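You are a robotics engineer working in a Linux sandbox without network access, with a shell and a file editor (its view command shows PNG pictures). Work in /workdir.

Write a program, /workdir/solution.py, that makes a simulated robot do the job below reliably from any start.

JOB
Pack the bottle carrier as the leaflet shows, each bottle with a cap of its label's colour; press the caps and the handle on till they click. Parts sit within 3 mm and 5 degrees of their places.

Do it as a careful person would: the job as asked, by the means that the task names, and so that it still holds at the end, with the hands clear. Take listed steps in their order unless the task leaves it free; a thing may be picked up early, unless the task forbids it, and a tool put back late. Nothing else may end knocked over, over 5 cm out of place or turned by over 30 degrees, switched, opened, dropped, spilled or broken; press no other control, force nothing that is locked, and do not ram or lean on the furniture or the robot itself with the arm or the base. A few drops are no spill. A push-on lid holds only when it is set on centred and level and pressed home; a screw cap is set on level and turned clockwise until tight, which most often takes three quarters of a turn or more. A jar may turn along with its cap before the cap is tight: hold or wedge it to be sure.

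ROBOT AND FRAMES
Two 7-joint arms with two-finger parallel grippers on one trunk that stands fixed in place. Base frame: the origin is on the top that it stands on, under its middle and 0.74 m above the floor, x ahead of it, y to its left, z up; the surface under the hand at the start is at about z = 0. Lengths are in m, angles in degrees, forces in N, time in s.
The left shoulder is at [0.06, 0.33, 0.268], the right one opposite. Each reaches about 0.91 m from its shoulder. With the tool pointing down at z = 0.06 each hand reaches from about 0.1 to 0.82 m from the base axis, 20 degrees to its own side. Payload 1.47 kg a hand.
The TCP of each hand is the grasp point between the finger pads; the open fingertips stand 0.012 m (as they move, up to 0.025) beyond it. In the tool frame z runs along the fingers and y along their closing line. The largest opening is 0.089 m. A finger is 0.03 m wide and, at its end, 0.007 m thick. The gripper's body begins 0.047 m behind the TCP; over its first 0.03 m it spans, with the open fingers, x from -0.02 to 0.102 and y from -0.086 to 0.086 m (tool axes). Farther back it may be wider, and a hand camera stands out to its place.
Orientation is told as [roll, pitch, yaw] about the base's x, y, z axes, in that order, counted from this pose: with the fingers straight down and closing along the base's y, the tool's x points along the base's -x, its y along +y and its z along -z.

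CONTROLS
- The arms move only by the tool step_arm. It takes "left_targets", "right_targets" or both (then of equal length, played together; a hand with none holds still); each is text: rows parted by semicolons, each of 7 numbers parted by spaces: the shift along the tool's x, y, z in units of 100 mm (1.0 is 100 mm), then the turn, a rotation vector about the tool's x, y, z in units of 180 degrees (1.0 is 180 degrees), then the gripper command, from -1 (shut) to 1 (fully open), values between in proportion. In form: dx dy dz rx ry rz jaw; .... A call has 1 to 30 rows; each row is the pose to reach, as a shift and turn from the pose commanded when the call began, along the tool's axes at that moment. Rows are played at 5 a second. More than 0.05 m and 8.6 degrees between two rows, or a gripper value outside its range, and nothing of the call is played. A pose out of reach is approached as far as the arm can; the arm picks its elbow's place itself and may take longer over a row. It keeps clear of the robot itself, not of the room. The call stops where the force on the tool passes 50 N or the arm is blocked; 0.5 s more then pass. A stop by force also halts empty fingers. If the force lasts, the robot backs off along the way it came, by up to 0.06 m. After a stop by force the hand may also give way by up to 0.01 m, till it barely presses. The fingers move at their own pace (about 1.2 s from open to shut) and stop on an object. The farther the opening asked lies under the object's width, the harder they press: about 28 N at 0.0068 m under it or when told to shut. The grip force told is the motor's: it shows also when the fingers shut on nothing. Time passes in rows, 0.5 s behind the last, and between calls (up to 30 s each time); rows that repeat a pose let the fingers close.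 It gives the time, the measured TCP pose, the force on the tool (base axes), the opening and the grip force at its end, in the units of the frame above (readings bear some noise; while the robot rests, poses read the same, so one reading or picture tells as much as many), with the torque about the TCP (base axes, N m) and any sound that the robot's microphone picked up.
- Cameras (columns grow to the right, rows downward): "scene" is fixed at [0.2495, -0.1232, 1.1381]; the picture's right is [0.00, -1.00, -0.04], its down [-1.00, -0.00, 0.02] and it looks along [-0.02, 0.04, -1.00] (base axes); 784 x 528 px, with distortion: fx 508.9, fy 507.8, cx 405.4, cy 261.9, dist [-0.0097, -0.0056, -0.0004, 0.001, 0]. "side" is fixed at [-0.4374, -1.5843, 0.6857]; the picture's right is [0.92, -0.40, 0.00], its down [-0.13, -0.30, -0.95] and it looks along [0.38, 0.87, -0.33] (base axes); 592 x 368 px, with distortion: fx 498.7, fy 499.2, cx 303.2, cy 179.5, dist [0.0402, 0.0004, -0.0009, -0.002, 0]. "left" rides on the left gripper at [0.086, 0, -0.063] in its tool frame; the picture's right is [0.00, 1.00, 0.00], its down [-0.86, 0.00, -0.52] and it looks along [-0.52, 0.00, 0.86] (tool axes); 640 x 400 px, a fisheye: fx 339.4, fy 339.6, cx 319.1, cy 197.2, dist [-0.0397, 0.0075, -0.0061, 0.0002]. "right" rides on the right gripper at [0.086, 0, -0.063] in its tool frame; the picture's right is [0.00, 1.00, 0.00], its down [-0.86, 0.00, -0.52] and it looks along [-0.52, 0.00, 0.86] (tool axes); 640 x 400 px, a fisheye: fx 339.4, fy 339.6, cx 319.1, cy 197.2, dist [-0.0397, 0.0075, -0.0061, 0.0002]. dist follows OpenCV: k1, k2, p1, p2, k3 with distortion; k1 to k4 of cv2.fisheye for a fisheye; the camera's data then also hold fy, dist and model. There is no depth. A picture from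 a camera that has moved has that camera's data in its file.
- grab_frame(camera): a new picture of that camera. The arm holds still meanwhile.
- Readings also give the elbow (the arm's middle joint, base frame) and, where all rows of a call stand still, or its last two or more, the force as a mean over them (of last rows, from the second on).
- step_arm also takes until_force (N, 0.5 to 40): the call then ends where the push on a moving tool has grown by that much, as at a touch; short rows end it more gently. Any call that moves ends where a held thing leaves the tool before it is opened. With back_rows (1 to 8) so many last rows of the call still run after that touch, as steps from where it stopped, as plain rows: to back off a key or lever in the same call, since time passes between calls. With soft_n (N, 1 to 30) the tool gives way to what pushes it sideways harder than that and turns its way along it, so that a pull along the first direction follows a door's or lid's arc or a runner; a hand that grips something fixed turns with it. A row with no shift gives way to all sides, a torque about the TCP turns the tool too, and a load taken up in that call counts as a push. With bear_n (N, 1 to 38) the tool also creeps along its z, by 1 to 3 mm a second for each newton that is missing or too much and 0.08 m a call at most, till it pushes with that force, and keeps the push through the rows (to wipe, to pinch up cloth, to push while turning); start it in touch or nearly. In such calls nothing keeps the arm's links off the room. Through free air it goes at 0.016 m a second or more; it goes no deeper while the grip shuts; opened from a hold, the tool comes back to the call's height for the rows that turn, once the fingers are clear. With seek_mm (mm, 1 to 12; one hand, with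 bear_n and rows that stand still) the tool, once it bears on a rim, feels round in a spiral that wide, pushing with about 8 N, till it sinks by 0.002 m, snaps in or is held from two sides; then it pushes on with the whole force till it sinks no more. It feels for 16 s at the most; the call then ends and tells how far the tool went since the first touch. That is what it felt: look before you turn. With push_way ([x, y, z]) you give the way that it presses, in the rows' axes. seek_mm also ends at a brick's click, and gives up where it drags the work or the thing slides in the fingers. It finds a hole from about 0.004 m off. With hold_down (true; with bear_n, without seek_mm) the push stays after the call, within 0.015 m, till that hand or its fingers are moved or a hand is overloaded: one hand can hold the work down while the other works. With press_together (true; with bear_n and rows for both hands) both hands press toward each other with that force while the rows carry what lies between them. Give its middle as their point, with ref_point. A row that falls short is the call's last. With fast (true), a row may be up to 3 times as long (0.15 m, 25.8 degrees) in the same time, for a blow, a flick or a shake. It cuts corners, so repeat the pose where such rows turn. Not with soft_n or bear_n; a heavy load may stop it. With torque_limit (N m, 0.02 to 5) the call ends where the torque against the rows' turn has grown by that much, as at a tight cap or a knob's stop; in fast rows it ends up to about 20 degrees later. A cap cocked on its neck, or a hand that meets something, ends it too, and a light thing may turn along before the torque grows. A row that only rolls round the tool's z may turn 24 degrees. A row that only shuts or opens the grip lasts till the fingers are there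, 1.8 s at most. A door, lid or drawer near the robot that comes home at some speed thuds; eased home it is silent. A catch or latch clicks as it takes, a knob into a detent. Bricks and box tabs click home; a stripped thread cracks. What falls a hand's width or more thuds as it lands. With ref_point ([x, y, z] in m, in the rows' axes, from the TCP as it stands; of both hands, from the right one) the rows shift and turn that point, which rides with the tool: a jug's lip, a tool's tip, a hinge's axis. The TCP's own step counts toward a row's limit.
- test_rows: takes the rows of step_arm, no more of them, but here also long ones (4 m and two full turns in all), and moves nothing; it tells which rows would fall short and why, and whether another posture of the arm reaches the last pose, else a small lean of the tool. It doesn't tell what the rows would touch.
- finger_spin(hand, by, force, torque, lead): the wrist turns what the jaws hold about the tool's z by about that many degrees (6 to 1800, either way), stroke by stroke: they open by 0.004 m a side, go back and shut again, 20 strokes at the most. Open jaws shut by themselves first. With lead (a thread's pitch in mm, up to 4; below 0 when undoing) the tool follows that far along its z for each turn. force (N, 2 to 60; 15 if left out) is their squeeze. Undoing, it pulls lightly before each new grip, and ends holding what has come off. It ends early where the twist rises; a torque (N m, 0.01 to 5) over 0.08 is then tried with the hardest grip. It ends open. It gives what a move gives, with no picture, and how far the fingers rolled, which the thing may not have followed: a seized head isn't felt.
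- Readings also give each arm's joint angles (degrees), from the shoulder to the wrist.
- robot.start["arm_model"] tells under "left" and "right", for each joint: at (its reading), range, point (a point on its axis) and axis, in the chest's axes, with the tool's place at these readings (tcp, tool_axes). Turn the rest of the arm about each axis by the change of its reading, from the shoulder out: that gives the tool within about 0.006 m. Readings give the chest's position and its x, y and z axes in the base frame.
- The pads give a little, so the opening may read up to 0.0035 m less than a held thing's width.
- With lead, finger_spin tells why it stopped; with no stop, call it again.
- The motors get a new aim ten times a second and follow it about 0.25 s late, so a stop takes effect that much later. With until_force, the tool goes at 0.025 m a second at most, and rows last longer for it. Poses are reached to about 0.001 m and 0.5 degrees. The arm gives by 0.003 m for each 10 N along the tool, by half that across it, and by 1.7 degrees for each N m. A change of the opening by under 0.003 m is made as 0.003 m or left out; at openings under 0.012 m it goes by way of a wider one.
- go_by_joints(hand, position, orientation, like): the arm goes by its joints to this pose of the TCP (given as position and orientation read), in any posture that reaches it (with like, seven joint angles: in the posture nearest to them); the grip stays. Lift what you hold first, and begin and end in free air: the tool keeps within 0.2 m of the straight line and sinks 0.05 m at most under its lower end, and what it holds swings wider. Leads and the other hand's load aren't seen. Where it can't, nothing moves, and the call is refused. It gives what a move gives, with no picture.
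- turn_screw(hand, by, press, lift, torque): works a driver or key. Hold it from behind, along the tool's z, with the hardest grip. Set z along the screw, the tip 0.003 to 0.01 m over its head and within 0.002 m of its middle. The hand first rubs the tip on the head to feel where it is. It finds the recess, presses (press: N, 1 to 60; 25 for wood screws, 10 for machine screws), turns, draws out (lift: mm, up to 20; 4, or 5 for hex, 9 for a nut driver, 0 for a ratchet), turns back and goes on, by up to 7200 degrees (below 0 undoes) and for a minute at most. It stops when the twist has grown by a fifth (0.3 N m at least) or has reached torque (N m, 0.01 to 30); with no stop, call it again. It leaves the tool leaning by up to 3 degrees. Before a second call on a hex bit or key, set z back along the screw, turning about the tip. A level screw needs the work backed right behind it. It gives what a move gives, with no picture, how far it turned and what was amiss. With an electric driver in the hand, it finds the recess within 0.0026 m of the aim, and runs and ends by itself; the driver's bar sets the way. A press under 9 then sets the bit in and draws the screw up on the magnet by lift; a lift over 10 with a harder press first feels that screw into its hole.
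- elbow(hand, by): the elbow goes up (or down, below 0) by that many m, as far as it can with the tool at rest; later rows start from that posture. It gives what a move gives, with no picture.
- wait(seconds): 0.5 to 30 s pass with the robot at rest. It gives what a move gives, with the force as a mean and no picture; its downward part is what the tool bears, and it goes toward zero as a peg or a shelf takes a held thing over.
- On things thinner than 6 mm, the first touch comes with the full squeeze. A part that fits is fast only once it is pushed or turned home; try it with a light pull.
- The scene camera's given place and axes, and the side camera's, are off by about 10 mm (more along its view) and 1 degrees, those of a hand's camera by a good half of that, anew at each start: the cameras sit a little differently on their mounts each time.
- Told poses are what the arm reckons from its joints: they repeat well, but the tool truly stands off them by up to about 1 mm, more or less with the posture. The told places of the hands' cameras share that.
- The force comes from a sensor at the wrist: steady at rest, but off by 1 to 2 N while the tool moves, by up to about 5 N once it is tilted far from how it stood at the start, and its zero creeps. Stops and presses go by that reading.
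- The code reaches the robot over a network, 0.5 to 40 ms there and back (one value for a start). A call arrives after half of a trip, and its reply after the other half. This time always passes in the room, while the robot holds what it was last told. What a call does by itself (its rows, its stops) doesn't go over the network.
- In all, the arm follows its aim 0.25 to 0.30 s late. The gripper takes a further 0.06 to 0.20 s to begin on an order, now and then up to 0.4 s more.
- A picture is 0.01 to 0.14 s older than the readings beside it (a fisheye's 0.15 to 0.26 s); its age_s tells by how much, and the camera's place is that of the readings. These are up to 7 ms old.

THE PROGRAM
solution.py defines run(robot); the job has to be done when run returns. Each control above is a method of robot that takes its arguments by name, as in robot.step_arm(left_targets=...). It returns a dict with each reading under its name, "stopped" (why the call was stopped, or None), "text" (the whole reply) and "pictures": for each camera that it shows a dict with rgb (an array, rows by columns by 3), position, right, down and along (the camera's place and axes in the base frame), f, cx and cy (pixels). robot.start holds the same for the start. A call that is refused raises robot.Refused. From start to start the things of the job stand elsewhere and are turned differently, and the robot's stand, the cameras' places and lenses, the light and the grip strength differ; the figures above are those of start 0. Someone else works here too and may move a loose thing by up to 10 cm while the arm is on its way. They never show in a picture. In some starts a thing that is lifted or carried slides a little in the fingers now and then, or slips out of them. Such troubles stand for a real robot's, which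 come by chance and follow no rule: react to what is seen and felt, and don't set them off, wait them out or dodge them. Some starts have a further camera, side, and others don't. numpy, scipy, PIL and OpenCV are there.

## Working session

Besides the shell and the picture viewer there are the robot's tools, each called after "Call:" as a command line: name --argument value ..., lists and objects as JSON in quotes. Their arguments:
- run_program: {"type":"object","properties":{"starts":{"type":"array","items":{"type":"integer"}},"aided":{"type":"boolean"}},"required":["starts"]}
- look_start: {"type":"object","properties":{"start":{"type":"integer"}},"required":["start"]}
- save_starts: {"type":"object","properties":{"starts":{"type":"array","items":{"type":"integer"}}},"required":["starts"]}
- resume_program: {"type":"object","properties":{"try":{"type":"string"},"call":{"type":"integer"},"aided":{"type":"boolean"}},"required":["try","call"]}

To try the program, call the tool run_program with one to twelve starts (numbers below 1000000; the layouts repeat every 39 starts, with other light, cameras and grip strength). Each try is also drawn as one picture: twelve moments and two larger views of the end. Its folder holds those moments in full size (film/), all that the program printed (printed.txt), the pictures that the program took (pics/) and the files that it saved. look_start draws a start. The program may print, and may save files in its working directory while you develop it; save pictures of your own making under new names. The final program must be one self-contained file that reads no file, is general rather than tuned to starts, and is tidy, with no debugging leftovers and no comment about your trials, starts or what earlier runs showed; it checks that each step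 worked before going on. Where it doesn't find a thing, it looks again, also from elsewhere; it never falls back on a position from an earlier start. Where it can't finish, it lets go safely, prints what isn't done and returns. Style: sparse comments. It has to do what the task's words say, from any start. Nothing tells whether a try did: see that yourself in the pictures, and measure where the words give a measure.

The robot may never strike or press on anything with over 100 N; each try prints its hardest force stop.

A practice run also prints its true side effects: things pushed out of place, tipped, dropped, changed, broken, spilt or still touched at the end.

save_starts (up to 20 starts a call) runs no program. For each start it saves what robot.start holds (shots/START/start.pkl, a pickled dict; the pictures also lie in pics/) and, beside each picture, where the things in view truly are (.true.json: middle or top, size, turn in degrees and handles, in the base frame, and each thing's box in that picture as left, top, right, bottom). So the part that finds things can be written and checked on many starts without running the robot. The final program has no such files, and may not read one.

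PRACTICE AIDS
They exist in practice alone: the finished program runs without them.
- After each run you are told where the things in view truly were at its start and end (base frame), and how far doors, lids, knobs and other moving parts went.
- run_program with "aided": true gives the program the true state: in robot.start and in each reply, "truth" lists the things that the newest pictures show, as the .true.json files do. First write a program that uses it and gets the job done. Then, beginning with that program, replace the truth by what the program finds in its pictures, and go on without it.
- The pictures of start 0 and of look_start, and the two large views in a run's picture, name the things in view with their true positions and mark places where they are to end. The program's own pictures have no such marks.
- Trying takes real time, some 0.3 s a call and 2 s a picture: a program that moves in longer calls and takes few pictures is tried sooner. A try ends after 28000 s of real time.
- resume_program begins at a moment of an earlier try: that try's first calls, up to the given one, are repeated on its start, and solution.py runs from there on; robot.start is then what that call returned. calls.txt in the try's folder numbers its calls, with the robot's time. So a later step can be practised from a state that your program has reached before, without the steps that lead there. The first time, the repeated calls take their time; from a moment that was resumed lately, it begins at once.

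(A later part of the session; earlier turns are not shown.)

```bash
cd /workdir && cat src/j_job.py src/z_dev.py
```

```text
# ---------------------------------------------------------------- the job

CAP_SEAT, HANDLE_SEAT = 0.1024, 0.1677
ENTRY = {"long": RIM - FLOOR, "short": RIM - FLOOR, "bottle": RIM - FLOOR, "cap": 0.125 - CAP_SEAT,
         "handle": PEG - HANDLE_SEAT}  # how far above its seat a part first meets the carrier
LET_GO = {"long": 0.036, "short": 0.005}
NEAR_TRIES = 0.001 * np.array([(-1.2, 0), (-2.2, 0), (-1.7, 0.8), (-1.7, -0.8), (-4, 0), (-6, 0), (-8.5, 0)])
FAR_TRIES = 0.001 * np.array([(1.3, 0), (1.3, 1), (1.3, -1), (2.6, 0), (4, 0), (5.4, 0), (6.8, 0), (8.2, 0)])
SPIRAL = np.r_[[0 * EZ], 0.001 * circle(4), 0.002 * circle(8)]


def steps_for(order):
    """Each part with its seat in the carrier's frame, in the leaflet's order."""
    cells = [(colour, shift(CELL_X * (i - 1), y, FLOOR)) for i, colour in enumerate(order) for y in both(CELL_Y)]
    return ([Thing("long", T=shift(z=FLOOR))] + [Thing("short", T=planar(x, 0, 90, FLOOR)) for x in both(CELL_Y)]
            + [Thing("bottle", colour, T) for colour, T in cells]
            + [Thing("cap", colour, T @ shift(z=CAP_SEAT)) for colour, T in cells]
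            + [Thing("handle", T=shift(z=HANDLE_SEAT))])


def measure(shot, thing, others, side, degrees):
    """The place of a thing in a close picture, which has to show it about where it is expected."""
    trial = thing.at(thing.T)
    share, length = fit([(shot, trial, others)], [resting(trial, side, degrees, 0.0006, 0.05)], (10, 5, 2.5))[0]
    if share < 0.3 or length < 15:
        raise Trouble(f"the {thing} is not where it was")
    return trial.T


class Job(Survey):
    def ways_to_put(self, room, kind, seat, G):
        low = shift(z=LET_GO.get(kind, 0)) @ seat
        ways = [way_to_put(F @ G, OVER - low[2, 3]) for F in copies(kind, low)]
        return room.visits(ways, GRIP[kind].width + 0.008 * (kind not in HALF))

    def choose_grip(self, things, step):
        """Yields an arm, a thing, the pitch and the way to take it so that it can be put in its seat."""
        kind, seat, ways = step.kind, self.world.one("carrier").T @ step.T, {}
        room = functools.cache(self.world.room)

        @functools.cache
        def putting(hand, pitch):
            return next(self.ways_to_put(room(hand), kind, seat, grip_on(kind, pitch)), (np.inf,))[0]

        def taking(option):
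            hand, thing, pitch = option
            if not np.isfinite(putting(hand, pitch)):
                return np.inf
            G, lift = grip_on(kind, pitch), OVER - thing.T[2, 3]
            found = room(hand, thing).visits([way_to_take(F @ G, lift) for F in copies(kind, thing.T)], GRIP[kind].opening)
            cost, first = next(found, (np.inf, None))
            ways[option] = itertools.chain([first], (way for _, way in itertools.islice(found, 1)))
            return cost + putting(hand, pitch)

        options = [(abs(pitch) / 20 + 0.3 * self.arms[hand].parked, (hand, thing, pitch))
                   for hand in HANDS for thing in things for pitch in PITCHES]
        for _, option in cheapest(options, taking):
            for way in ways[option]:
                yield self.arms[option[0]], option[1], option[2], way

    def supply(self, step):
        if step.kind in HALF:
            self.need("rack")
            return [t for t in self.world.dividers() if t.kind == step.kind]
        return self.need(step.kind, step.colour)

    def go_over(self, step):
        """Brings a hand over a part for this step; gives the arm, the part and the tool's pose on it."""
        world = self.world
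        for _ in range(4):
            self.need("carrier")
            for arm, thing, pitch, way in itertools.islice(self.choose_grip(self.supply(step), step), 16):
                room, arm.opening = world.room(arm.hand), GRIP[step.kind].opening
                if path := self.plan(arm, room, way[0], way[1:]):
                    break
            else:
                raise Trouble(f"no hand can take the {step}")
            arm.travel(path, room)
            before, self.checked = thing.T, []
            G = inv(before) @ way[1]
            self.look(arm)
            source = world.one("rack") if step.kind in HALF else thing
            if source not in self.checked:
                world.forget(source)
                continue
            thing = min(self.supply(step), key=lambda t: apart(t.T, before)[0])
            grasp = min((F @ G for F in copies(step.kind, thing.T)), key=lambda T: apart(T, way[1])[1])
            way = way_to_take(grasp, OVER - thing.T[2, 3])
            if apart(thing.T, before)[0] < 0.02 and next(world.room(arm.hand, thing).visits([way], arm.opening), None):
                arm.way = way
                return arm, thing.at(grasp @ inv(grip_on(step.kind, pitch))), grip_on(step.kind, pitch), source
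        raise Trouble(f"the {step} was not found where it was looked for")

    def take(self, step):
        world, kind = self.world, step.kind
        arm, thing, G, source = self.go_over(step)
        arm.move(arm.way[0])
        arm.lower(thing.T @ G @ shift(z=-0.04))
        shot = arm.look()
        others = world.around(shot, but=source)
        if kind in HALF:
            others += [t for t in world.dividers() if apart(t.T, thing.T)[0] > 0.02]
            others.append(Thing("rack", T=source.T, parts=rack_shape()))
        T = measure(shot, thing, others, 0.003, 2 * (kind not in ("bottle", "cap")))
        if kind in HALF:
            T = by_end(thing.at(T), sight_end(shot, thing.at(T), others))
        arm.move(T @ G @ shift(z=-0.025))
        arm.lower(T @ G)
        arm.grip(0)
        if not arm.holds(kind):
            arm.grip(GRIP[kind].opening)
            raise Trouble(f"the fingers did not close on the {step}")
        held = inv(G) @ from_vec(to_vec(G @ inv(arm.pose) @ T) * (1, 0, 1, 0, 1, 0))
        arm.load, arm.sighting = Thing(kind, step.colour, held, hand=arm.hand), None
        try:
            arm.back_out()
        finally:
            self.check_grip(arm)
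        if kind in HALF:
            world.slots.remove(min(world.slots, key=lambda slot: abs(slot[1] - apply(inv(source.T), T[:3, 3])[1])))
            world.things[world.things.index(source)] = world.model("rack", None).at(source.T)
        else:
            world.forget(source)
        world.due[source.kind, source.colour] -= kind not in HALF
        return arm

    def check_grip(self, arm):
        if not arm.holds(arm.load.kind):
            load, arm.load = arm.load, None
            raise Trouble(f"the {load} left the fingers")

    def check_load(self, arm, shot):
        """Measures how the part lies in the fingers, where it may have slid down."""
        self.check_grip(arm)
        load, tried = arm.load, []
        if load.kind in HALF:
            if (sighting := sight_end(shot, load, self.world.around(shot))) is not None:
                self.note("end", apply(inv(load.T), by_end(load, sighting)[:3, 3])[0], arm)  # dev
                arm.sighting, load.place.T = sighting, by_end(load, sighting)
            return
        for x, z in ((0, 0), (0, -0.005), (0, -0.01), (0.004, 0), (-0.004, 0), (-0.008, 0), (0.004, -0.005)):
            trial = load.at(load.T)
            trial.place.expect((0.003, 0.0004, 0.003, 0.3, 2, 0.1), shift(GRIP[load.kind].along, 0, GRIP[load.kind].low + 0.01))
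            trial.place.T = load.T @ shift(x, 0, z)
            share, _ = fit([(shot, trial, self.world.around(shot))], [trial.place], (8, 4, 2.5))[0]
            tried.append((share - 2 * apart(trial.T, load.T)[0], trial))
        share, best = max(tried, key=lambda t: t[0])
        if share > 0.3:
            arm.load = best
        return share  # dev

    def lookouts(self, arm, room, T):
        """Poses near T from which the hand's camera has the carrier in view past the load, the best first."""
        carrier, ahead = self.world.one("carrier"), np.cross(EZ, T[:3, 1])

        def worth(P):
            shot = arm.preview(P)
            others = self.world.around(shot, arm.load, carrier)
            seen = min(sight_of(shot, carrier, others)[0], len(outline_of(shot, carrier, others)[0]) / 400, 0.6)
            clear = np.isfinite(strain(arm.hand, P)) and room.free([P], arm.gap, arm.load) > 0.015
            if arm.load.kind in HALF:
                behind = 9 * end_line(shot, arm.load, np.linspace(-0.012, 0.012, 9))
                seen -= 0.25 * in_the_way(shot, self.world.around(shot)[1:], behind).any()
            return seen * clear - apart(P, T)[0]

        aside = {"handle": both(0.075), "long": both(0.075), "short": (0, *both(0.1))}.get(arm.load.kind, [0])
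        offsets = itertools.product((0, -0.04, -0.08, -0.12, 0.04), aside, (0, 0.04))
        return sorted((shift(*(x * ahead + y * T[:3, 1] + z * EZ)) @ T for x, y, z in offsets), key=worth, reverse=True)

    def go_to_seat(self, arm, step):
        """Brings the part close over its seat; gives the seat as the hand's camera measures it there."""
        world, kind = self.world, step.kind
        for _ in range(4):
            carrier = self.need("carrier")[0]
            room, before = world.room(arm.hand), carrier.T
            for _, way in itertools.islice(self.ways_to_put(room, kind, before @ step.T, inv(arm.load.T)), 6):
                if path := self.plan(arm, room, self.lookouts(arm, room, way[0])[0], way):
                    break
            else:
                raise Trouble(f"the {step} cannot be brought to its seat")
            arm.travel(path, room)
            local = min(copies(kind, step.T), key=lambda F: apart(before @ F, way[1] @ arm.load.T)[1])
            shot = arm.look()
            self.check_load(arm, shot)
            if not world.follow(shot, carrier, arm.load):
                world.forget(carrier)
            elif apart(carrier.T, before)[0] < 0.012:
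                break
        else:
            raise Trouble("the carrier was not found where it was looked for")
        over = shift(z=ENTRY[kind] + (0.014 if kind in ("bottle", "handle") else 0.022)) @ carrier.T @ local @ inv(arm.load.T)
        arm.move(pose((*over[:2, 3], arm.aim[2, 3]), over[:3, :3]))
        arm.way = way
        arm.lower(over)
        shot = arm.look()
        self.check_load(arm, shot)
        C = measure(shot, carrier, world.around(shot, arm.load, carrier), 0.0012, 0.4)
        carrier.place.T = planar(*C[:2, 3], yaw_of(C))
        if kind == "cap":
            bottle = Thing("bottle", step.colour, C @ local @ shift(z=-CAP_SEAT))
            bottle.parts = bottle.parts[-1:]
            return measure(shot, bottle, [fingers_in(shot), arm.load], 0.0015, 0) @ shift(z=CAP_SEAT)
        return C @ local

    def height(self, arm, seat, point=(0, 0, 0)):
        """How far a point of the load is above the level of its seat."""
        return apply(inv(seat) @ arm.pose @ arm.load.T, point)[2]

    def aim_load(self, arm, L, point):
        """Brings the load to the pose L, till that point of it is as near sideways as the arm gets."""
        T = L @ inv(arm.load.T)
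        for _ in range(3):
            arm.line(T)
            miss = apply(inv(L) @ arm.pose @ arm.load.T, point) - point
            if abs(miss[1]) < 0.0003:
                break
            T = shift(*L[:3, 1] * -miss[1]) @ T

    def gauge_on_rim(self, arm, seat):
        """Rests each end of a divider on the rim beside its groove, which shows how it hangs in the fingers."""
        kind, lows = arm.load.kind, []
        rim, held, span = seat @ shift(0, 0.02 if kind == "long" else 0.006, ENTRY[kind]), inv(arm.load.T), HALF[kind] - 0.009
        up = self.height(arm, rim)
        arm.line(rim @ shift(z=up) @ held)
        for end in (-1, 1):
            arm.line(rim @ shift(end * 0.009, 0, up) @ held)
            free = arm.wrench  # dev
            if not arm.feel(rim @ shift(end * 0.009, 0, -0.014) @ held, 2, 0.002):
                raise Trouble(f"the {arm.load} did not meet the rim")
            self.note("rim", end * 0.001, arm, seat, end * span * EX, free)  # dev
            lows.append(self.height(arm, rim, end * span * EX))
            up = self.height(arm, rim) + 0.007
            arm.line(rim @ shift(end * 0.009, 0, up) @ held)
        arm.line(rim @ shift(z=up) @ held)
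        pads = shift(GRIP[kind].along, 0, GRIP[kind].low + 0.01)
        slope = (lows[1] - lows[0]) / (2 * span)
        sunk = np.mean(lows) + slope * GRIP[kind].along
        arm.load.place.T = arm.load.T @ pads @ shift(z=-sunk) @ turn(EY, np.degrees(slope)) @ inv(pads)
        arm.load.place.T = by_end(arm.load, arm.sighting)

    def slot_in(self, arm, seat):
        """Sets one corner of a divider in its groove, then the other, and lowers it."""
        self.gauge_on_rim(arm, seat)
        kind, held = arm.load.kind, inv(arm.load.T)
        near, rim = HALF[kind] * EX, ENTRY[kind]
        tilt = np.degrees(0.0035 / HALF[kind])

        def corner_at(x, y, z, pitch, yaw=0.0):
            return seat @ shift(HALF[kind] + x, y, rim + z) @ turn(EZ, yaw) @ turn(EY, pitch) @ shift(-HALF[kind])

        def sinks(depth):
            free = arm.wrench
            arm.line(shift(z=-depth) @ arm.aim)
            self.note("peck", depth, arm, seat, near * (1 if depth < 0.0062 else -1), free)  # dev
            met = (arm.wrench - free)[2] > 1.8 or (arm.wrench - free)[3:] @ seat[:3, 1] > 0.16
            if met:
                arm.line(shift(z=depth) @ arm.aim)
            return not met

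        for x, y in NEAR_TRIES:
            self.aim_load(arm, corner_at(x, y, 0.002, tilt), near)
            if sinks(0.006):
                break
        else:
            raise Trouble(f"the {arm.load} did not find its groove")
        y = apply(inv(seat) @ arm.pose @ arm.load.T, near)[1]
        for misses, (x, side) in enumerate(FAR_TRIES + (x, 0)):
            yaw = np.degrees((y - side) / 2 / HALF[kind])
            arm.line(corner_at(x, y, -0.004, tilt, yaw) @ held)
            if sinks(0.0065):
                break
        else:
            raise Trouble(f"the {arm.load} did not find its second groove")
        free = arm.wrench
        arm.line(corner_at(x - 0.0004, y, -0.009, 0, yaw) @ held)
        self.note("level", 0, arm, seat, -near, free)  # dev
        if misses and (arm.wrench - free)[3:] @ seat[:3, 1] > 0.17:
            raise Trouble(f"the {arm.load} turned in the fingers")
        low = corner_at(x - 0.0004, y, LET_GO[kind] - rim, 0, yaw) @ held
        for wide in (0.0012, 0.0018, 0.0025, 0.0025):
            touched = arm.feel(low, 4, 0.003)
            self.note("down", wide, arm, seat, 0 * EX)  # dev
            if not touched or arm.pose[2, 3] < low[2, 3] + 0.004:
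                return
            pressed = pose((*low[:2, 3], arm.pose[2, 3] - 0.004), low[:3, :3])
            arm.play([shift(*wide * d) @ pressed for d in circle(10)] + [pressed])
            self.note("wig", wide, arm, seat, 0 * EX)  # dev
        raise Trouble(f"the {arm.load} sticks")

    def push_in(self, arm, seat, tries):
        """Feels for the opening, and lowers the part till it rests within reach of its seat."""
        kind, held = arm.load.kind, inv(arm.load.T)
        for offset in SPIRAL[:tries]:
            here = shift(*offset) @ seat
            arm.line(shift(z=ENTRY[kind] + 0.003) @ here @ held)
            free = arm.wrench  # dev
            if not arm.feel(shift(z=ENTRY[kind] - 0.007) @ here @ held, 3.5, 0.0015):
                arm.feel(shift(z=-0.003) @ here @ held, 5, 0.004)
            self.note("push", offset[0], arm, seat, 0 * EX, free)  # dev
            if self.height(arm, seat) < ENTRY[kind] / 2:
                return
            arm.line(pose((*arm.aim[:2, 3], (shift(z=ENTRY[kind] + 0.003) @ here @ held)[2, 3]), arm.aim[:3, :3]))
        raise Trouble(f"the {arm.load} did not go in")

    def note(self, *a):
        pass

    def let_go(self, arm):
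        arm.grip(GRIP[arm.load.kind].width + 0.008)
        arm.load = None
        arm.back_out()

    def press(self, arm, point, force):
        """Presses on a point of the carrier's frame with the fingertips; gives how far above it they stopped."""
        world = self.world
        at, room = apply(world.one("carrier").T, point), world.room(arm.hand)
        arm.opening, ways = 0.0, []
        for yaw, pitch in itertools.product(range(0, 360, 15), (0, -15, 15, 30)):
            T = planar(*at[:2], yaw, at[2] + 0.006) @ FLIP @ turn(EY, pitch) @ shift(-0.013 * np.sign(-pitch), 0, -tip(0))
            ways.append(way_to_put(T, OVER - at[2] + 0.01))
        for _, way in itertools.islice(room.visits(ways, 0.0), 6):
            if path := self.plan(arm, room, way[0], way[1:]):
                break
        else:
            raise Trouble("the fingertips cannot get there")
        arm.travel(path, room)
        arm.grip(0)
        arm.way = way
        arm.feel(way[1], force, 0.01) or arm.feel(shift(z=-0.012 - 0.0007 * force) @ way[1], force, 0.0015)
        height = arm.pose[2, 3] - way[1][2, 3] + 0.006
        arm.back_out()
        return height

    def pack(self, step, attempt):
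        kind = step.kind
        arm = next((arm for arm in self.arms.values() if arm.load), None) or self.take(step)
        seat = self.go_to_seat(arm, step)
        snaps = arm.snaps
        self.slot_in(arm, seat) if kind in HALF else self.push_in(arm, seat, 13 if attempt else 5)
        if kind in ("cap", "handle") and arm.snaps == snaps:
            arm.feel(shift(z=-0.014) @ arm.aim, 17, 0.001)
        self.world.packed.append(step)
        self.let_go(arm)
        if kind in HALF:
            self.note("height", self.press(arm, apply(step.T, (0.012, 0, HEIGHT[kind])), 8), arm)
        elif kind != "bottle" and arm.snaps == snaps:
            self.note("height", self.press(arm, apply(step.T, (0, 0, HEIGHT[kind])), 38), arm)

    def work(self):
        self.prepare()
        for step in steps_for(self.order or COLOURS)[len(self.world.packed):]:
            for attempt in range(5):
                try:
                    self.pack(step, attempt)
                    break
                except Trouble as trouble:
                    print(f"{step}: {trouble}")
                    for arm in self.arms.values():
                        arm.back_out()
            else:
                if self.skip(step): continue  # dev
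                return
        for arm in self.arms.values():
            self.park(arm)


def run(robot):
    Job(robot).work()


# ---- development only
import pickle, time, traceback, os
np.set_printoptions(suppress=True, precision=2, linewidth=220)
DEV = dict(n=0, t=0, job=None, pics=0, cpu=time.process_time())
def pv(T): v = to_vec(T); return np.r_[v[:3] * 1e3, np.degrees(v[3:])].round(2)
_print = print
def say(*a): _print(f"[{DEV['n']} t{DEV['t']:.0f} p{DEV['pics']}]", *a, file=open('log.txt', 'a'), flush=True)
def print(*a, **k): say('!!', *a); _print(*[str(x)[:130] for x in a])
_call = Arm.call
def call(self, control, **k):
    r = _call(self, control, **k); DEV['n'] += 1; DEV['t'] = r.get('time', DEV['t'])
    if r.get('heard'): say('   heard', r['heard'])
    if control == 'test_rows' and 'short' in r['text']: say('   test_rows', r['text'][:150])
    if control == 'elbow': say('   elbow', self.hand, k['by'], r[self.hand + '_elbow'])
    if control == 'grab_frame': DEV['pics'] += 1; DEV['pic'] = r['pictures'][k['camera']]
    return r
Arm.call = call
_look = Arm.look
def look(self):
    s = _look(self); j = DEV['job']; s.n = DEV['pics']; w = j.world
    ok, jpg = cv2.imencode('.png', DEV['pic']['rgb'][..., ::-1])
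    pickle.dump(dict(pic={**DEV['pic'], 'rgb': None}, png=jpg, hand=self.hand, tool=s.base, gap=s.gap, mount=self.mount.T, slots=list(w.slots), due=dict(w.due),
                     things=[(t.kind, t.colour, t.T) for t in w.things], packed=[(t.kind, t.colour, t.T) for t in w.packed],
                     load=self.load and (self.load.kind, self.load.colour, self.load.T)), open(f"s{s.n:03d}.pkl", 'wb'))
    return s
Arm.look = look
def wrap(cls, name, show):
    f = getattr(cls, name) if cls else globals()[name]
    def g(*a, **k):
        r = f(*a, **k); m = show(r, *a)
        if m: say(name, *m)
        return r
    setattr(cls, name, g) if cls else globals().__setitem__(name, g)
def brief(t): return f"{(t.colour or '')[:1]}{t.kind[:3]}({t.T[0,3]*1e3:.0f},{t.T[1,3]*1e3:.0f})"
_see = World.see
def see(self, shot, load=None):
    old = {id(t): (t, t.T) for t in self.things}; r = _see(self, shot, load)
    m = ['+' + brief(t) for t in self.things if id(t) not in old] + ['-' + brief(t) for t, _ in old.values() if t not in self.things]
    m += ['~' + brief(t) + '%.0f' % (1e3 * apart(t.T, T)[0]) for t, T in old.values() if apart(t.T, T)[0] > 0.008]
    if m: say('see', shot.hand, *m)
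    return r
World.see = see
wrap(Survey, 'calibrate', lambda r, s, arm: (arm.hand, pv(arm.mount.T), pv(s.world.one('carrier').T)))
wrap(Survey, 'prepare', lambda r, s: (s.order, *[brief(t) for t in s.world.things]))
wrap(Job, 'go_over', lambda r, s, step: ('=====', str(step), r[0].hand, brief(r[1]), bearing(r[0].hand, r[0].way[1])))
wrap(Job, 'check_load', lambda r, s, arm, shot: r is not None and (round(r, 2), pv(arm.load.T @ FLIP), arm.gap))
wrap(Job, 'go_to_seat', lambda r, s, arm, step: (bearing(arm.hand, arm.aim),))
wrap(None, 'measure', lambda r, shot, thing, *a: (str(thing), pv(inv(thing.T) @ r)))
def note(self, what, x, arm, seat=None, point=None, free=None):
    if seat is None: return say('  ', what, round(x * 1e3, 1))
    w = arm.wrench - (0 if free is None else free); R = seat[:3, :3]
    say('  ', what, round(x * 1e3, 1), 'at', (apply(inv(seat) @ arm.pose @ arm.load.T, point) - point) * 1e3, 'rot', pv(inv(seat) @ arm.pose @ arm.load.T)[3:], 'F', w[:3] @ R, 'M', w[3:] @ R)
Job.note = note
wrap(Arm, 'grip', lambda r, s, o: (o, s.gap, s.reply[s.hand + '_finger_force']))
def plain(t): return t and (t.kind, t.colour, t.T, t.hand)
def dump(j, i):
    w = j.world
    st = dict(i=i, order=j.order, slots=w.slots, wall=w.wall, due=w.due, things=[plain(t) for t in w.things], packed=[plain(t) for t in w.packed],
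              arms={h: {**{k: v for k, v in vars(a).items() if k not in ('robot', 'mount', 'load', 'reply', 'shot', 'other')}, 'reply': {k: v for k, v in a.reply.items() if k not in ('pictures',)}, 'mount': a.mount.T, 'load': plain(a.load)} for h, a in j.arms.items()})
    pickle.dump(st, open(f"state{DEV['n']}.pkl", 'wb'))
def restore(j, st):
    w = j.world; j.order = st['order']; w.slots = st['slots']; w.wall = st['wall']; w.due = st['due']
    w.packed += [Thing(k, c, T) for k, c, T, _ in st['packed']]; w.things = [w.model(k, c).at(T) for k, c, T, _ in st['things']]
    for t in w.things: t.merit = 1
    for h, a in j.arms.items():
        d = dict(st['arms'][h]); a.mount.T = d.pop('mount'); l = d.pop('load'); a.load = l and Thing(l[0], l[1], l[2], hand=h); vars(a).update(d)
_pack = Job.pack
def pack(self, step, *a):
    dump(self, 0); say('pack', str(step)); return _pack(self, step, *a)
Job.pack = pack
STATE = None
_prepare = Survey.prepare
def prepare(self):
    if STATE is None: return _prepare(self)
    import base64; restore(self, pickle.loads(base64.b64decode(STATE)))
Survey.prepare = prepare
_init = Survey.__init__
def init(self, robot):
    if STATE is not None:
        import base64; st = pickle.loads(base64.b64decode(STATE))
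        robot.start = {**st['arms']['left']['reply'], **robot.start, 'arm_model': {h: {'axis': [[0, 0, 1]] * 7} for h in HANDS}}
    _init(self, robot); DEV['job'] = self
Survey.__init__ = init
_run = run
def run(robot):
    try: _run(robot)
    except Exception as e: say(traceback.format_exc()); _print('CRASH', repr(e)[:150])
    say('end cpu', round(time.process_time() - DEV['cpu']))
def skip(self, step):
    if any(a.load for a in self.arms.values()): return False
    DEV['skipped'] = DEV.get('skipped', 0) + 1
    return DEV['skipped'] < 4
Job.skip = skip
_cg = Job.check_grip
def check_grip(self, arm):
    if not arm.holds(arm.load.kind): say('LOST', str(arm.load), pv(arm.pose @ arm.load.T)[:3], arm.gap, arm.reply['stopped'])
    _cg(self, arm)
Job.check_grip = check_grip
```

```bash
cd /workdir && cat src/b_vision.py src/d_fit.py src/e_find.py
```

```text
# ---------------------------------------------------------------- cameras

LENS = shift(0.0859, 0.0, -0.0638) @ turn(EY, -31.165) @ turn(EZ, 90)


class Guess:
    """A pose that is being estimated, with what is known about it beforehand."""

    def __init__(self, T, spread):
        self.T = T.copy()
        self.expect(spread)

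    def expect(self, spread, frame=np.eye(4)):
        """Spread in m and degrees, along the axes of a frame that is told in the pose's own; zero fixes an axis."""
        root = twist(inv(frame)) / np.maximum(np.r_[spread[:3], np.radians(spread[3:])], 1e-7)[:, None]
        self.prior, self.info = self.T.copy(), root.T @ root


def ramp(v, lo, hi):
    return np.clip((v - lo) / (hi - lo), 0, 1)


def balance(rgb):
    """The picture in units of the colour of the green table top."""
    v = cv2.blur(rgb, (5, 5))[::4, ::4].reshape(-1, 3) + 1
    tone = np.log(v[:, ::2] / v[:, 1:2])
    greenish = (tone < (-0.02, 0)).all(1) & (tone > (-0.4, -0.5)).all(1) & (v[:, 1] > 40)
    top = greenish if greenish.sum() > 50 else np.ones(len(v), bool)
    for width in (0.1, 0.06):
        off = np.linalg.norm(tone - np.median(tone[top], 0), axis=1)
        top = top & (off <= max(width, np.percentile(off[top], 20)))
    r, b = np.exp(np.median(tone[top], 0))
    return rgb / (np.array([r, 1, b]) * np.percentile(v[top, 1], 65)).astype(np.float32)


def classify(image):
    """How much each pixel looks like each material."""
    v = cv2.GaussianBlur(image, (0, 0), 0.8) + 0.05
    r, b, light = np.log(v[..., 0] / v[..., 1]), np.log(v[..., 2] / v[..., 1]), v.max(-1)
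    lit = ramp(light, 0.12, 0.25)
    red = ramp(r + 1.5 * b, 0.45, 0.7) * ramp(r, 0.42, 0.6) * lit
    grey = ramp(np.hypot(r - 0.15, b - 0.17), 0.22, 0.12) * ramp(r + b, 0.1, 0.2)
    return {
        "table": ramp(np.hypot(r, b), 0.16, 0.08) * ramp(r + b, 0.2, 0.1) * ramp(light, 0.25, 0.45),
        "red": red,
        "blue": ramp(b - r, 0.2, 0.4) * ramp(b, 0.22, 0.38) * lit,
        "green": ramp(r + b, -0.17, -0.36) * ramp(r, 0.32, 0.22) * lit,
        "wood": ramp(r - b, 0.25, 0.45) * ramp(r, 0.2, 0.3) * (1 - red) * lit,
        "paper": grey * ramp(light, 0.8, 1.2),
        "ink": ramp(r - b, 0.1, 0.2) * ramp(r, 0.18, 0.26) + ramp(np.hypot(r, b), 0.3, 0.45) * (r < 0.18),
        "black": ramp(light, 0.85, 0.6),
    }


class Shot:
    """One picture. Its camera stands at base @ error @ lens @ mount."""

    def __init__(self, pic, mount, hand=None, tool=None, gap=0.0):
        self.image = balance(np.asarray(pic["rgb"], np.float32)[..., :3])
        self.looks = classify(self.image)
        self.size = np.array(self.image.shape[1::-1])
        self.f = np.array([pic["f"], pic.get("fy", pic["f"])])
        self.c = np.array([pic["cx"], pic["cy"]])
        self.k = np.r_[np.asarray(pic.get("dist", []), float), np.zeros(5)][:5]
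        self.fisheye = pic.get("model") == "fisheye"
        self.hand, self.gap, self.mount = hand, gap, mount
        self.lens = LENS if hand else np.eye(4)
        u, _, v = np.linalg.svd(np.stack([pic["right"], pic["down"], pic["along"]], 1))
        self.base = tool if hand else pose(pic["position"], u @ v)
        self.error = Guess(np.eye(4), (0.0005,) * 3 + (0.1,) * 3)

    @property
    def tool(self):
        return self.base @ self.error.T

    @property
    def camera(self):
        return self.tool @ self.lens @ self.mount.T

    def pixel(self, X):
        """Pixels of points given in the camera's frame."""
        k = self.k
        if self.fisheye:
            r = np.hypot(X[..., 0], X[..., 1]) + 1e-12
            t = np.minimum(np.arctan2(r, X[..., 2]), 1.45)
            q = t * t
            m = X[..., :2] * (t * (1 + q * (k[0] + q * (k[1] + q * (k[2] + q * k[3])))) / r)[..., None]
        else:
            m = X[..., :2] / np.maximum(X[..., 2:], 1e-3)
            q = np.minimum((m * m).sum(-1, keepdims=True), 2.0)
            m = m * (1 + q * (k[0] + q * (k[1] + q * k[4])) + 2 * (m @ k[[3, 2]])[..., None]) + q * k[[3, 2]]
        return m * self.f + self.c

    def project(self, P):
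        return self.pixel(apply(inv(self.camera), P))

    def rays(self, uv):
        """Directions of pixels in the base frame."""
        m = (np.asarray(uv, float) - self.c) / self.f
        d = np.linalg.norm(m, axis=-1, keepdims=True) + 1e-12
        t, k = d.copy(), self.k
        for _ in range(6):
            q = t * t
            t = d / (1 + q * (k[0] + q * (k[1] + (q * (k[2] + q * k[3]) if self.fisheye else 0))))
        t = t if self.fisheye else np.arctan(t)
        return np.concatenate([m / d * np.sin(t), np.cos(t)], -1) @ self.camera[:3, :3].T

    def on_plane(self, uv, z):
        d, eye = self.rays(uv), self.camera[:3, 3]
        return eye + d * (z - eye[2]) / np.minimum(d[..., 2:], -1e-3)

    def inside(self, uv, margin=0):
        ok = ((uv > margin) & (uv < self.size - 1 - margin)).all(-1)
        return ok & (np.linalg.norm((uv - self.c) / self.f, axis=-1) < 1.0) if self.fisheye else ok


def sample(image, uv):
    """Bilinear samples at uv of any shape."""
    flat = uv.reshape(-1, 2).astype(np.float32)
    n = len(flat)
    flat = np.r_[flat, np.zeros((-n % 1024 + 1024 * (n == 0), 2), np.float32)].reshape(-1, 1024, 2)
    out = cv2.remap(image, flat, None, cv2.INTER_LINEAR, borderMode=cv2.BORDER_REPLICATE)
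    return out.reshape((-1,) + image.shape[2:])[:n].reshape(uv.shape[:-1] + image.shape[2:])


# ---------------------------------------------------------------- fitting outlines to pictures

CHANNEL = {"wood": (1, -1, 0), "red": (0.5, -0.5, 0), "blue": (0, -0.8, 0.8), "green": (-0.8, 1.6, -0.8),
           "paper": (0.5, -0.5, 0.5), "black": (-0.3, -0.3, -0.3)}
SLOPE = np.array([[1, 2, 3, 2, 0, -2, -3, -2, -1]], np.float32) / 16


def in_the_way(shot, others, X):
    """Which points of the camera's frame are hidden behind the hand or other things."""
    far = np.linalg.norm(X, axis=-1)
    rays, hidden = X / far[..., None], np.zeros(far.shape, bool)
    for other in others:
        hidden |= other.depth(shot, rays) < far - 0.002
    return hidden


def outline_of(shot, thing, others):
    """The visible outline in the camera's frame: points, tangents, normals and their skins."""
    C = thing.seen_from(shot)
    eye = inv(C)[:3, 3]
    step = 3.0 * max(min(p.distance(eye) for p in thing.parts), 0.03) / shot.f[0]
    found, skins, marks = [], [], []
    for part in thing.parts:
        if part.skin not in CHANNEL:
            continue
        P, T, N = part.outline(eye, step)
        keep, mark = np.ones(len(P), bool), isinstance(part, Ring)
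        beside = unit(P - eye + N * np.linalg.norm(P - eye, axis=1, keepdims=True) * 2.5 / shot.f[0])
        for other in thing.parts:
            keep &= other.depth(eye, beside) > (np.linalg.norm(P - eye, axis=1) - 0.002 if mark else 9)
        found.append(np.stack([apply(C, P), T @ C[:3, :3].T, N @ C[:3, :3].T])[:, keep])
        skins += [part.skin] * keep.sum()
        marks += [mark] * keep.sum()
    X, T, N = np.concatenate(found, 1)
    keep = shot.inside(shot.pixel(X), 5) & (X[:, 2] > 0.01)
    others = [o for o in others if o is not thing] + thing.contents
    for side in (-2.5, 2.5):
        beside = X + N * side * X[:, 2:] / shot.f[0]
        keep[keep] = ~in_the_way(shot, others, beside[keep])
    alike = [o for o in others if o.parts[0].skin and o.parts[0].skin == thing.parts[0].skin]
    rim = keep & ~np.array(marks, bool)
    keep[rim] = ~in_the_way(shot, alike, 99 * beside[rim])
    return X[keep], T[keep], N[keep], np.array(skins, str)[keep]


def edges_of(shot, thing, others, reach):
    """For each outline point: its place, its normal in the picture, and the edge found along that."""
    X, T, N, skins = outline_of(shot, thing, others)
    uv = shot.pixel(X)
    along = unit(shot.pixel(X + 1e-4 * T) - uv)
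    out = along[:, ::-1] * (1, -1)
    out *= np.sign(((shot.pixel(X + 1e-4 * N) - uv) * out).sum(1))[:, None]
    k = np.arange(-reach - 3, reach + 3.1, 0.5)
    line = uv[:, None] + k[:, None] * out[:, None]
    colour = sum(sample(shot.image, line + a * along[:, None]) for a in (-1, 0, 1)) / 3
    drop = np.zeros(line.shape[:2], np.float32)
    for skin in set(skins):
        rows = skins == skin
        slope = cv2.filter2D(colour[rows] @ np.float32(CHANNEL[skin]), -1, SLOPE)
        like = sample(shot.looks[skin], line[rows])
        drop[rows] = slope * (0.3 + 0.7 * np.roll(like, 4, 1)) * (1 - 0.7 * np.roll(like, -5, 1))
    i, j = np.arange(len(X)), (drop[:, 6:-6] * (1 - 0.4 * (k[6:-6] / reach) ** 2)).argmax(1) + 6
    a, b, c = drop[i, j - 1], drop[i, j], drop[i, j + 1]
    offset = k[j] + 0.25 * np.clip((a - c) / np.minimum(a - 2 * b + c, -1e-6), -2, 2)
    light = np.where(skins == "black", 1, np.clip(colour[i, j - 4].max(-1), 0.4, 1))
    return X, out, uv + offset[:, None] * out, ramp(b / light, 0.025, 0.09)


def fit(views, free, reaches=(8, 4, 2.5)):
    """Adjusts the free guesses till outlines lie on edges. A view is (shot, thing, what may hide it).

    Returns for each view the share of the outline that lies on an edge, and the outline's length in points."""
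    at = {id(g): slice(6 * i, 6 * i + 6) for i, g in enumerate(free)}
    for reach in reaches:
        found = []
        for shot, thing, others in views:
            X, out, edge, trust = edges_of(shot, thing, others, reach)
            found.append((apply(inv(thing.seen_from(shot)), X), out, edge, trust))
        for scale in np.array([0.6, 0.4, 0.25, 0.2]) * reach:
            H, slope, shares = np.zeros((6 * len(free),) * 2), np.zeros(6 * len(free)), []
            for g in free:
                H[at[id(g)], at[id(g)]] = g.info
                slope[at[id(g)]] = g.info @ to_vec(inv(g.prior) @ g.T)
            for (shot, thing, _), (P, out, edge, trust) in zip(views, found):
                C = thing.seen_from(shot)
                X = apply(C, P)
                uv = shot.pixel(X)
                miss = ((uv - edge) * out).sum(1)
                pull = np.stack([((shot.pixel(X + 1e-5 * e) - uv) * out).sum(1) for e in np.eye(3)], 1) / 1e-5
                pull = np.c_[pull, np.cross(X, pull)]
                links = [(thing.place, twist(C)), (shot.mount, -np.eye(6))]
                if not thing.hand:
                    links.append((shot.error, -twist(inv(shot.lens @ shot.mount.T))))
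                J = np.zeros((len(X), len(slope)))
                for g, link in links:
                    if id(g) in at:
                        J[:, at[id(g)]] = pull @ link
                weight = trust / (1 + (miss / scale) ** 2) ** 2 / max(1.0, scale) ** 2
                H += J.T @ (J * weight[:, None])
                slope += J.T @ (miss * weight)
                shares.append(((trust * (np.abs(miss) < 1.2)).sum() / max(len(X), 1), len(X)))
            move = np.linalg.solve(H, -slope)
            for g in free:
                g.T = g.T @ from_vec(move[at[id(g)]])
    spread = np.linalg.inv(H)
    for g in free:
        g.cover = spread[at[id(g)], at[id(g)]]
    return shares


def end_line(shot, divider, x):
    """Points of the camera's frame, that far beyond the corner of a divider's near end that stands out in the picture."""
    C, half = divider.seen_from(shot), HALF[divider.kind]
    return apply(C, np.outer(half + x, EX) + EZ * HEIGHT[divider.kind] * (inv(C)[0, 3] < half))


def sight_end(shot, divider, others):
    """The camera and the divider's near end, in the frame that the divider is told in; None unless it shows clearly."""
    X = end_line(shot, divider, np.arange(-0.025, 0.03, 0.0001))
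    uv = shot.pixel(X + np.outer((-0.001, 0, 0.001), divider.seen_from(shot)[:3, 1])[:, None])
    colour = sample(shot.image, uv).mean(0) + 0.05
    tone = np.log(colour[:, 0] / colour[:, 1])
    level = np.convolve(tone, np.ones(20) / 20, "valid")
    inner, outer = level[:-40], level[40:]
    k = (np.minimum(inner, 0.4) - 2 * np.abs(outer)).argmax()
    if inner[k] < 0.2 or abs(outer[k]) > 0.12 or in_the_way(shot, others, 9 * X[k + 10:k + 50]).any():
        return None
    end = X[k + (tone[k:k + 60] > (inner[k] + outer[k]) / 2).sum()]
    return apply(divider.T @ inv(divider.seen_from(shot)), [0 * EZ, end])


def by_end(divider, sighting):
    """The divider's pose, moved lengthwise so that its near end lies on the line of sight."""
    if sighting is None:
        return divider.T
    (eye, end), half = apply(inv(divider.T), sighting), HALF[divider.kind]
    z = HEIGHT[divider.kind] * (eye[0] < half)
    return divider.T @ shift(eye[0] + (end - eye)[0] * (z - eye[2]) / (end - eye)[2] - half)


def fingers_in(shot):
    return Thing("fingers", parts=finger_shape(shot.gap), hand=shot.hand)


# ---------------------------------------------------------------- finding things

LEAN = turn(EX, 60)
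SEARCH = {  # kind: grid in m, turn that brings it back to itself, step of turn, height of its colour
    "leaflet": (0.025, 360, 10, 0.0), "carrier": (0.014, 180, 12, 0.04), "rack": (0.01, 360, 12, 0.04),
    "handle": (0.008, 180, 6, 0.012), "bottle": (0.005, 0, 0, 0.068), "cap": (0.005, 0, 0, 0.017)}
AGAINST = {"wood": {"table": 1}, "green": {"table": 0.4}, "red": {"table": 1}, "blue": {"table": 1},
           "paper": {"table": 1, "wood": 1}, "ink": {"table": 1, "paper": 0.5}, "black": {"table": 1}}


def evidence_of(shot, skin):
    return shot.looks[skin] - sum(k * shot.looks[other] for other, k in AGAINST[skin].items())


def agreement(shot, thing, poses):
    """For each pose, how well the picture has the thing's colours there: from -1 to 1."""
    C, scores = (inv(shot.camera) @ poses).astype(np.float32), []
    for skin, (P, N) in thing.samples.items():
        evidence, parts = evidence_of(shot, skin), []
        for chunk in np.array_split(C, 1 + len(C) * len(P) // 300000):
            back = chunk[:, :3, :3].transpose(0, 2, 1)
            X = P @ back + chunk[:, None, :3, 3]
            weight = np.maximum(-((N @ back) * unit(X)).sum(-1), 0)
            uv = shot.pixel(X)
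            value = sample(evidence, uv) * (shot.inside(uv) & (X[..., 2] > 0))
            parts.append((weight * value).sum(1) / (weight.sum(1) + 1e-12))
        scores.append(np.concatenate(parts))
    return np.mean(scores, 0)


def sight_of(shot, thing, others):
    """The share of a thing that should be in plain view; of that, how much shows bare table and how much its colours."""
    C, rows, match = thing.seen_from(shot), [], []
    for skin, (P, N) in thing.samples.items():
        X = apply(C, P)
        area, uv = np.maximum(-(N @ C[:3, :3].T * unit(X)).sum(1), 0), shot.pixel(X)
        seen = shot.inside(uv) & (X[:, 2] > 0) & (area > 0)
        seen[seen] = ~in_the_way(shot, [o for o in others if o is not thing], X[seen])
        bare = seen.copy()
        bare[seen] = ~in_the_way(shot, thing.contents, X[seen])
        rows.append((area.sum(), area[seen].sum(), area[bare].sum(), area[bare] @ sample(shot.looks["table"], uv[bare])))
        if bare.any():
            match.append(area[bare] @ sample(evidence_of(shot, skin), uv[bare]) / area[bare].sum())
    whole, seen, bare, table = np.sum(rows, 0) + 1e-12
    return seen / whole, table / bare, np.mean(match) if match else 0.0


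def on_table(spots, rest):
    """Poses for rows of x, y and yaw."""
    T = np.tile(np.eye(4), (len(spots), 1, 1))
    c, s = np.cos(np.radians(spots[:, 2])), np.sin(np.radians(spots[:, 2]))
    T[:, 0, 0], T[:, 0, 1], T[:, 1, 0], T[:, 1, 1], T[:, :2, 3] = c, -s, s, c, spots[:, :2]
    return T @ rest


def best_spots(shot, thing, seeds, rest, count):
    """The poses near the seeds that suit the picture best, each with its agreement."""
    grid, period, step, _ = SEARCH[thing.kind]
    cells = np.unique(np.round(seeds[:, :2] / grid), axis=0) * grid
    if not len(cells):
        return []
    yaws = np.arange(0, period, step) if period else np.zeros(1)
    spots = np.c_[np.repeat(cells, len(yaws), 0), np.tile(yaws, len(cells))]
    score, picked = agreement(shot, thing, on_table(spots, rest)), []
    while len(picked) < count and score.max() > 0.15:
        picked.append(spots[score.argmax()])
        turned = np.abs((spots[:, 2] - picked[-1][2] + period / 2) % max(period, 1) - period / 2)
        score[(np.linalg.norm(spots[:, :2] - picked[-1][:2], axis=1) < 4 * grid) & (turned <= 3 * step)] = -1
    if not picked:
        return []
    spots, around = np.array(picked), np.array(list(itertools.product((0, -1, 1), repeat=3)))
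    for size in (0.6, 0.4, 0.3, 0.15):
        trial = spots[:, None] + around * (grid, grid, step) * size
        score = agreement(shot, thing, on_table(trial.reshape(-1, 3), rest)).reshape(len(spots), -1)
        spots = trial[np.arange(len(spots)), score.argmax(1)]
    return sorted(zip(score.max(1), on_table(spots, rest)), key=lambda found: -found[0])


def table_in(shot):
    """A test for whether spots lie on the part of the table that the picture shows."""
    top = cv2.morphologyEx((shot.looks["table"] > 0.7).astype(np.uint8), cv2.MORPH_OPEN, np.ones((7, 7)))
    v, u = np.nonzero(top[::4, ::4])
    P = shot.on_plane(4.0 * np.c_[u, v], 0.0)[:, :2]
    P = P[np.hypot(*P.T) < 1.3]
    if len(P) < 20:
        return lambda Q: np.zeros(len(Q), bool)
    hull = cv2.convexHull(np.float32(P))[:, 0]
    out = unit(np.roll(hull, -1, 0) - hull)[:, ::-1] * (1, -1)
    return lambda Q: (Q[:, :2] @ out.T < (hull * out).sum(1)).all(1) & (np.hypot(Q[:, 0], Q[:, 1]) < 1.1)


def resting(thing, side=0.01, degrees=5.0, up=0.0, lean=0.0):
    """Lets a fit move a thing over the table, and no more than is given off it."""
    thing.place.expect((side, side, up, lean, lean, degrees), pose(R=thing.T[:3, :3].T))
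    return thing.place


def settle(shot, thing, others):
    """Fits a thing that rests on the table and tells whether the picture bears it out."""
    size = shot.f[0] * SEARCH[thing.kind][0] / np.linalg.norm(thing.seen_from(shot)[:3, 3])
    reaches = (int(np.clip(size, 5, 14)), 4, 2)
    share, length = fit([(shot, thing, others)], [resting(thing)], reaches)[0]
    seen, _, match = sight_of(shot, thing, others)
    thing.merit = share * match
    return share > 0.4 and length > 12 and seen > (0.3 if length > 90 and not thing.colour else 0.6) and thing.merit > 0.25


def overlaps(thing, others):
    P = apply(thing.T, thing.cloud[::3])
    return any(clearance(o.parts, o.T, P) < -0.004 for o in others if not o.hand)


def clearance(parts, T, cloud):
    """How far these solids, at the pose T, stay from the points."""
    P = apply(inv(T), cloud)
    lo, hi = np.min([p.mid - p.half for p in parts], 0), np.max([p.mid + p.half for p in parts], 0)
    P = P[((P > lo - 0.03) & (P < hi + 0.03)).all(1)]
    return min(p.distance(P).min() for p in parts) if len(P) else 0.03


def find(shot, model, others, where, most=1):
    """Things like the model in a picture. where tells which spots of the table count; others are known things."""
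    grid, _, _, height = SEARCH[model.kind]
    v, u = np.nonzero(shot.looks["table" if model.kind == "leaflet" else model.colour or "wood"][::2, ::2] > 0.6)
    uv = 2.0 * np.c_[u, v]
    seeds = shot.on_plane(uv[shot.inside(uv)], height)
    seeds = seeds[np.unique(np.round(seeds[:, :2] / grid * 2), axis=0, return_index=True)[1]]
    seeds = seeds[where(seeds)]
    seeds = seeds[~in_the_way(shot, others, 9 * apply(inv(shot.camera), seeds))]
    if model.kind == "bottle":
        seeds = (seeds[:, None] + 0.014 * np.r_[circle(6), [0 * EZ]]).reshape(-1, 3)
    found = []
    for score, T in best_spots(shot, model, seeds, LEAN if model.kind == "leaflet" else np.eye(4), 3 + 2 * most):
        if score < 0.25 or len(found) == most:
            break
        thing = model.at(T)
        if not overlaps(thing, others + found) and settle(shot, thing, others + found):
            found.append(thing)
    return found
```

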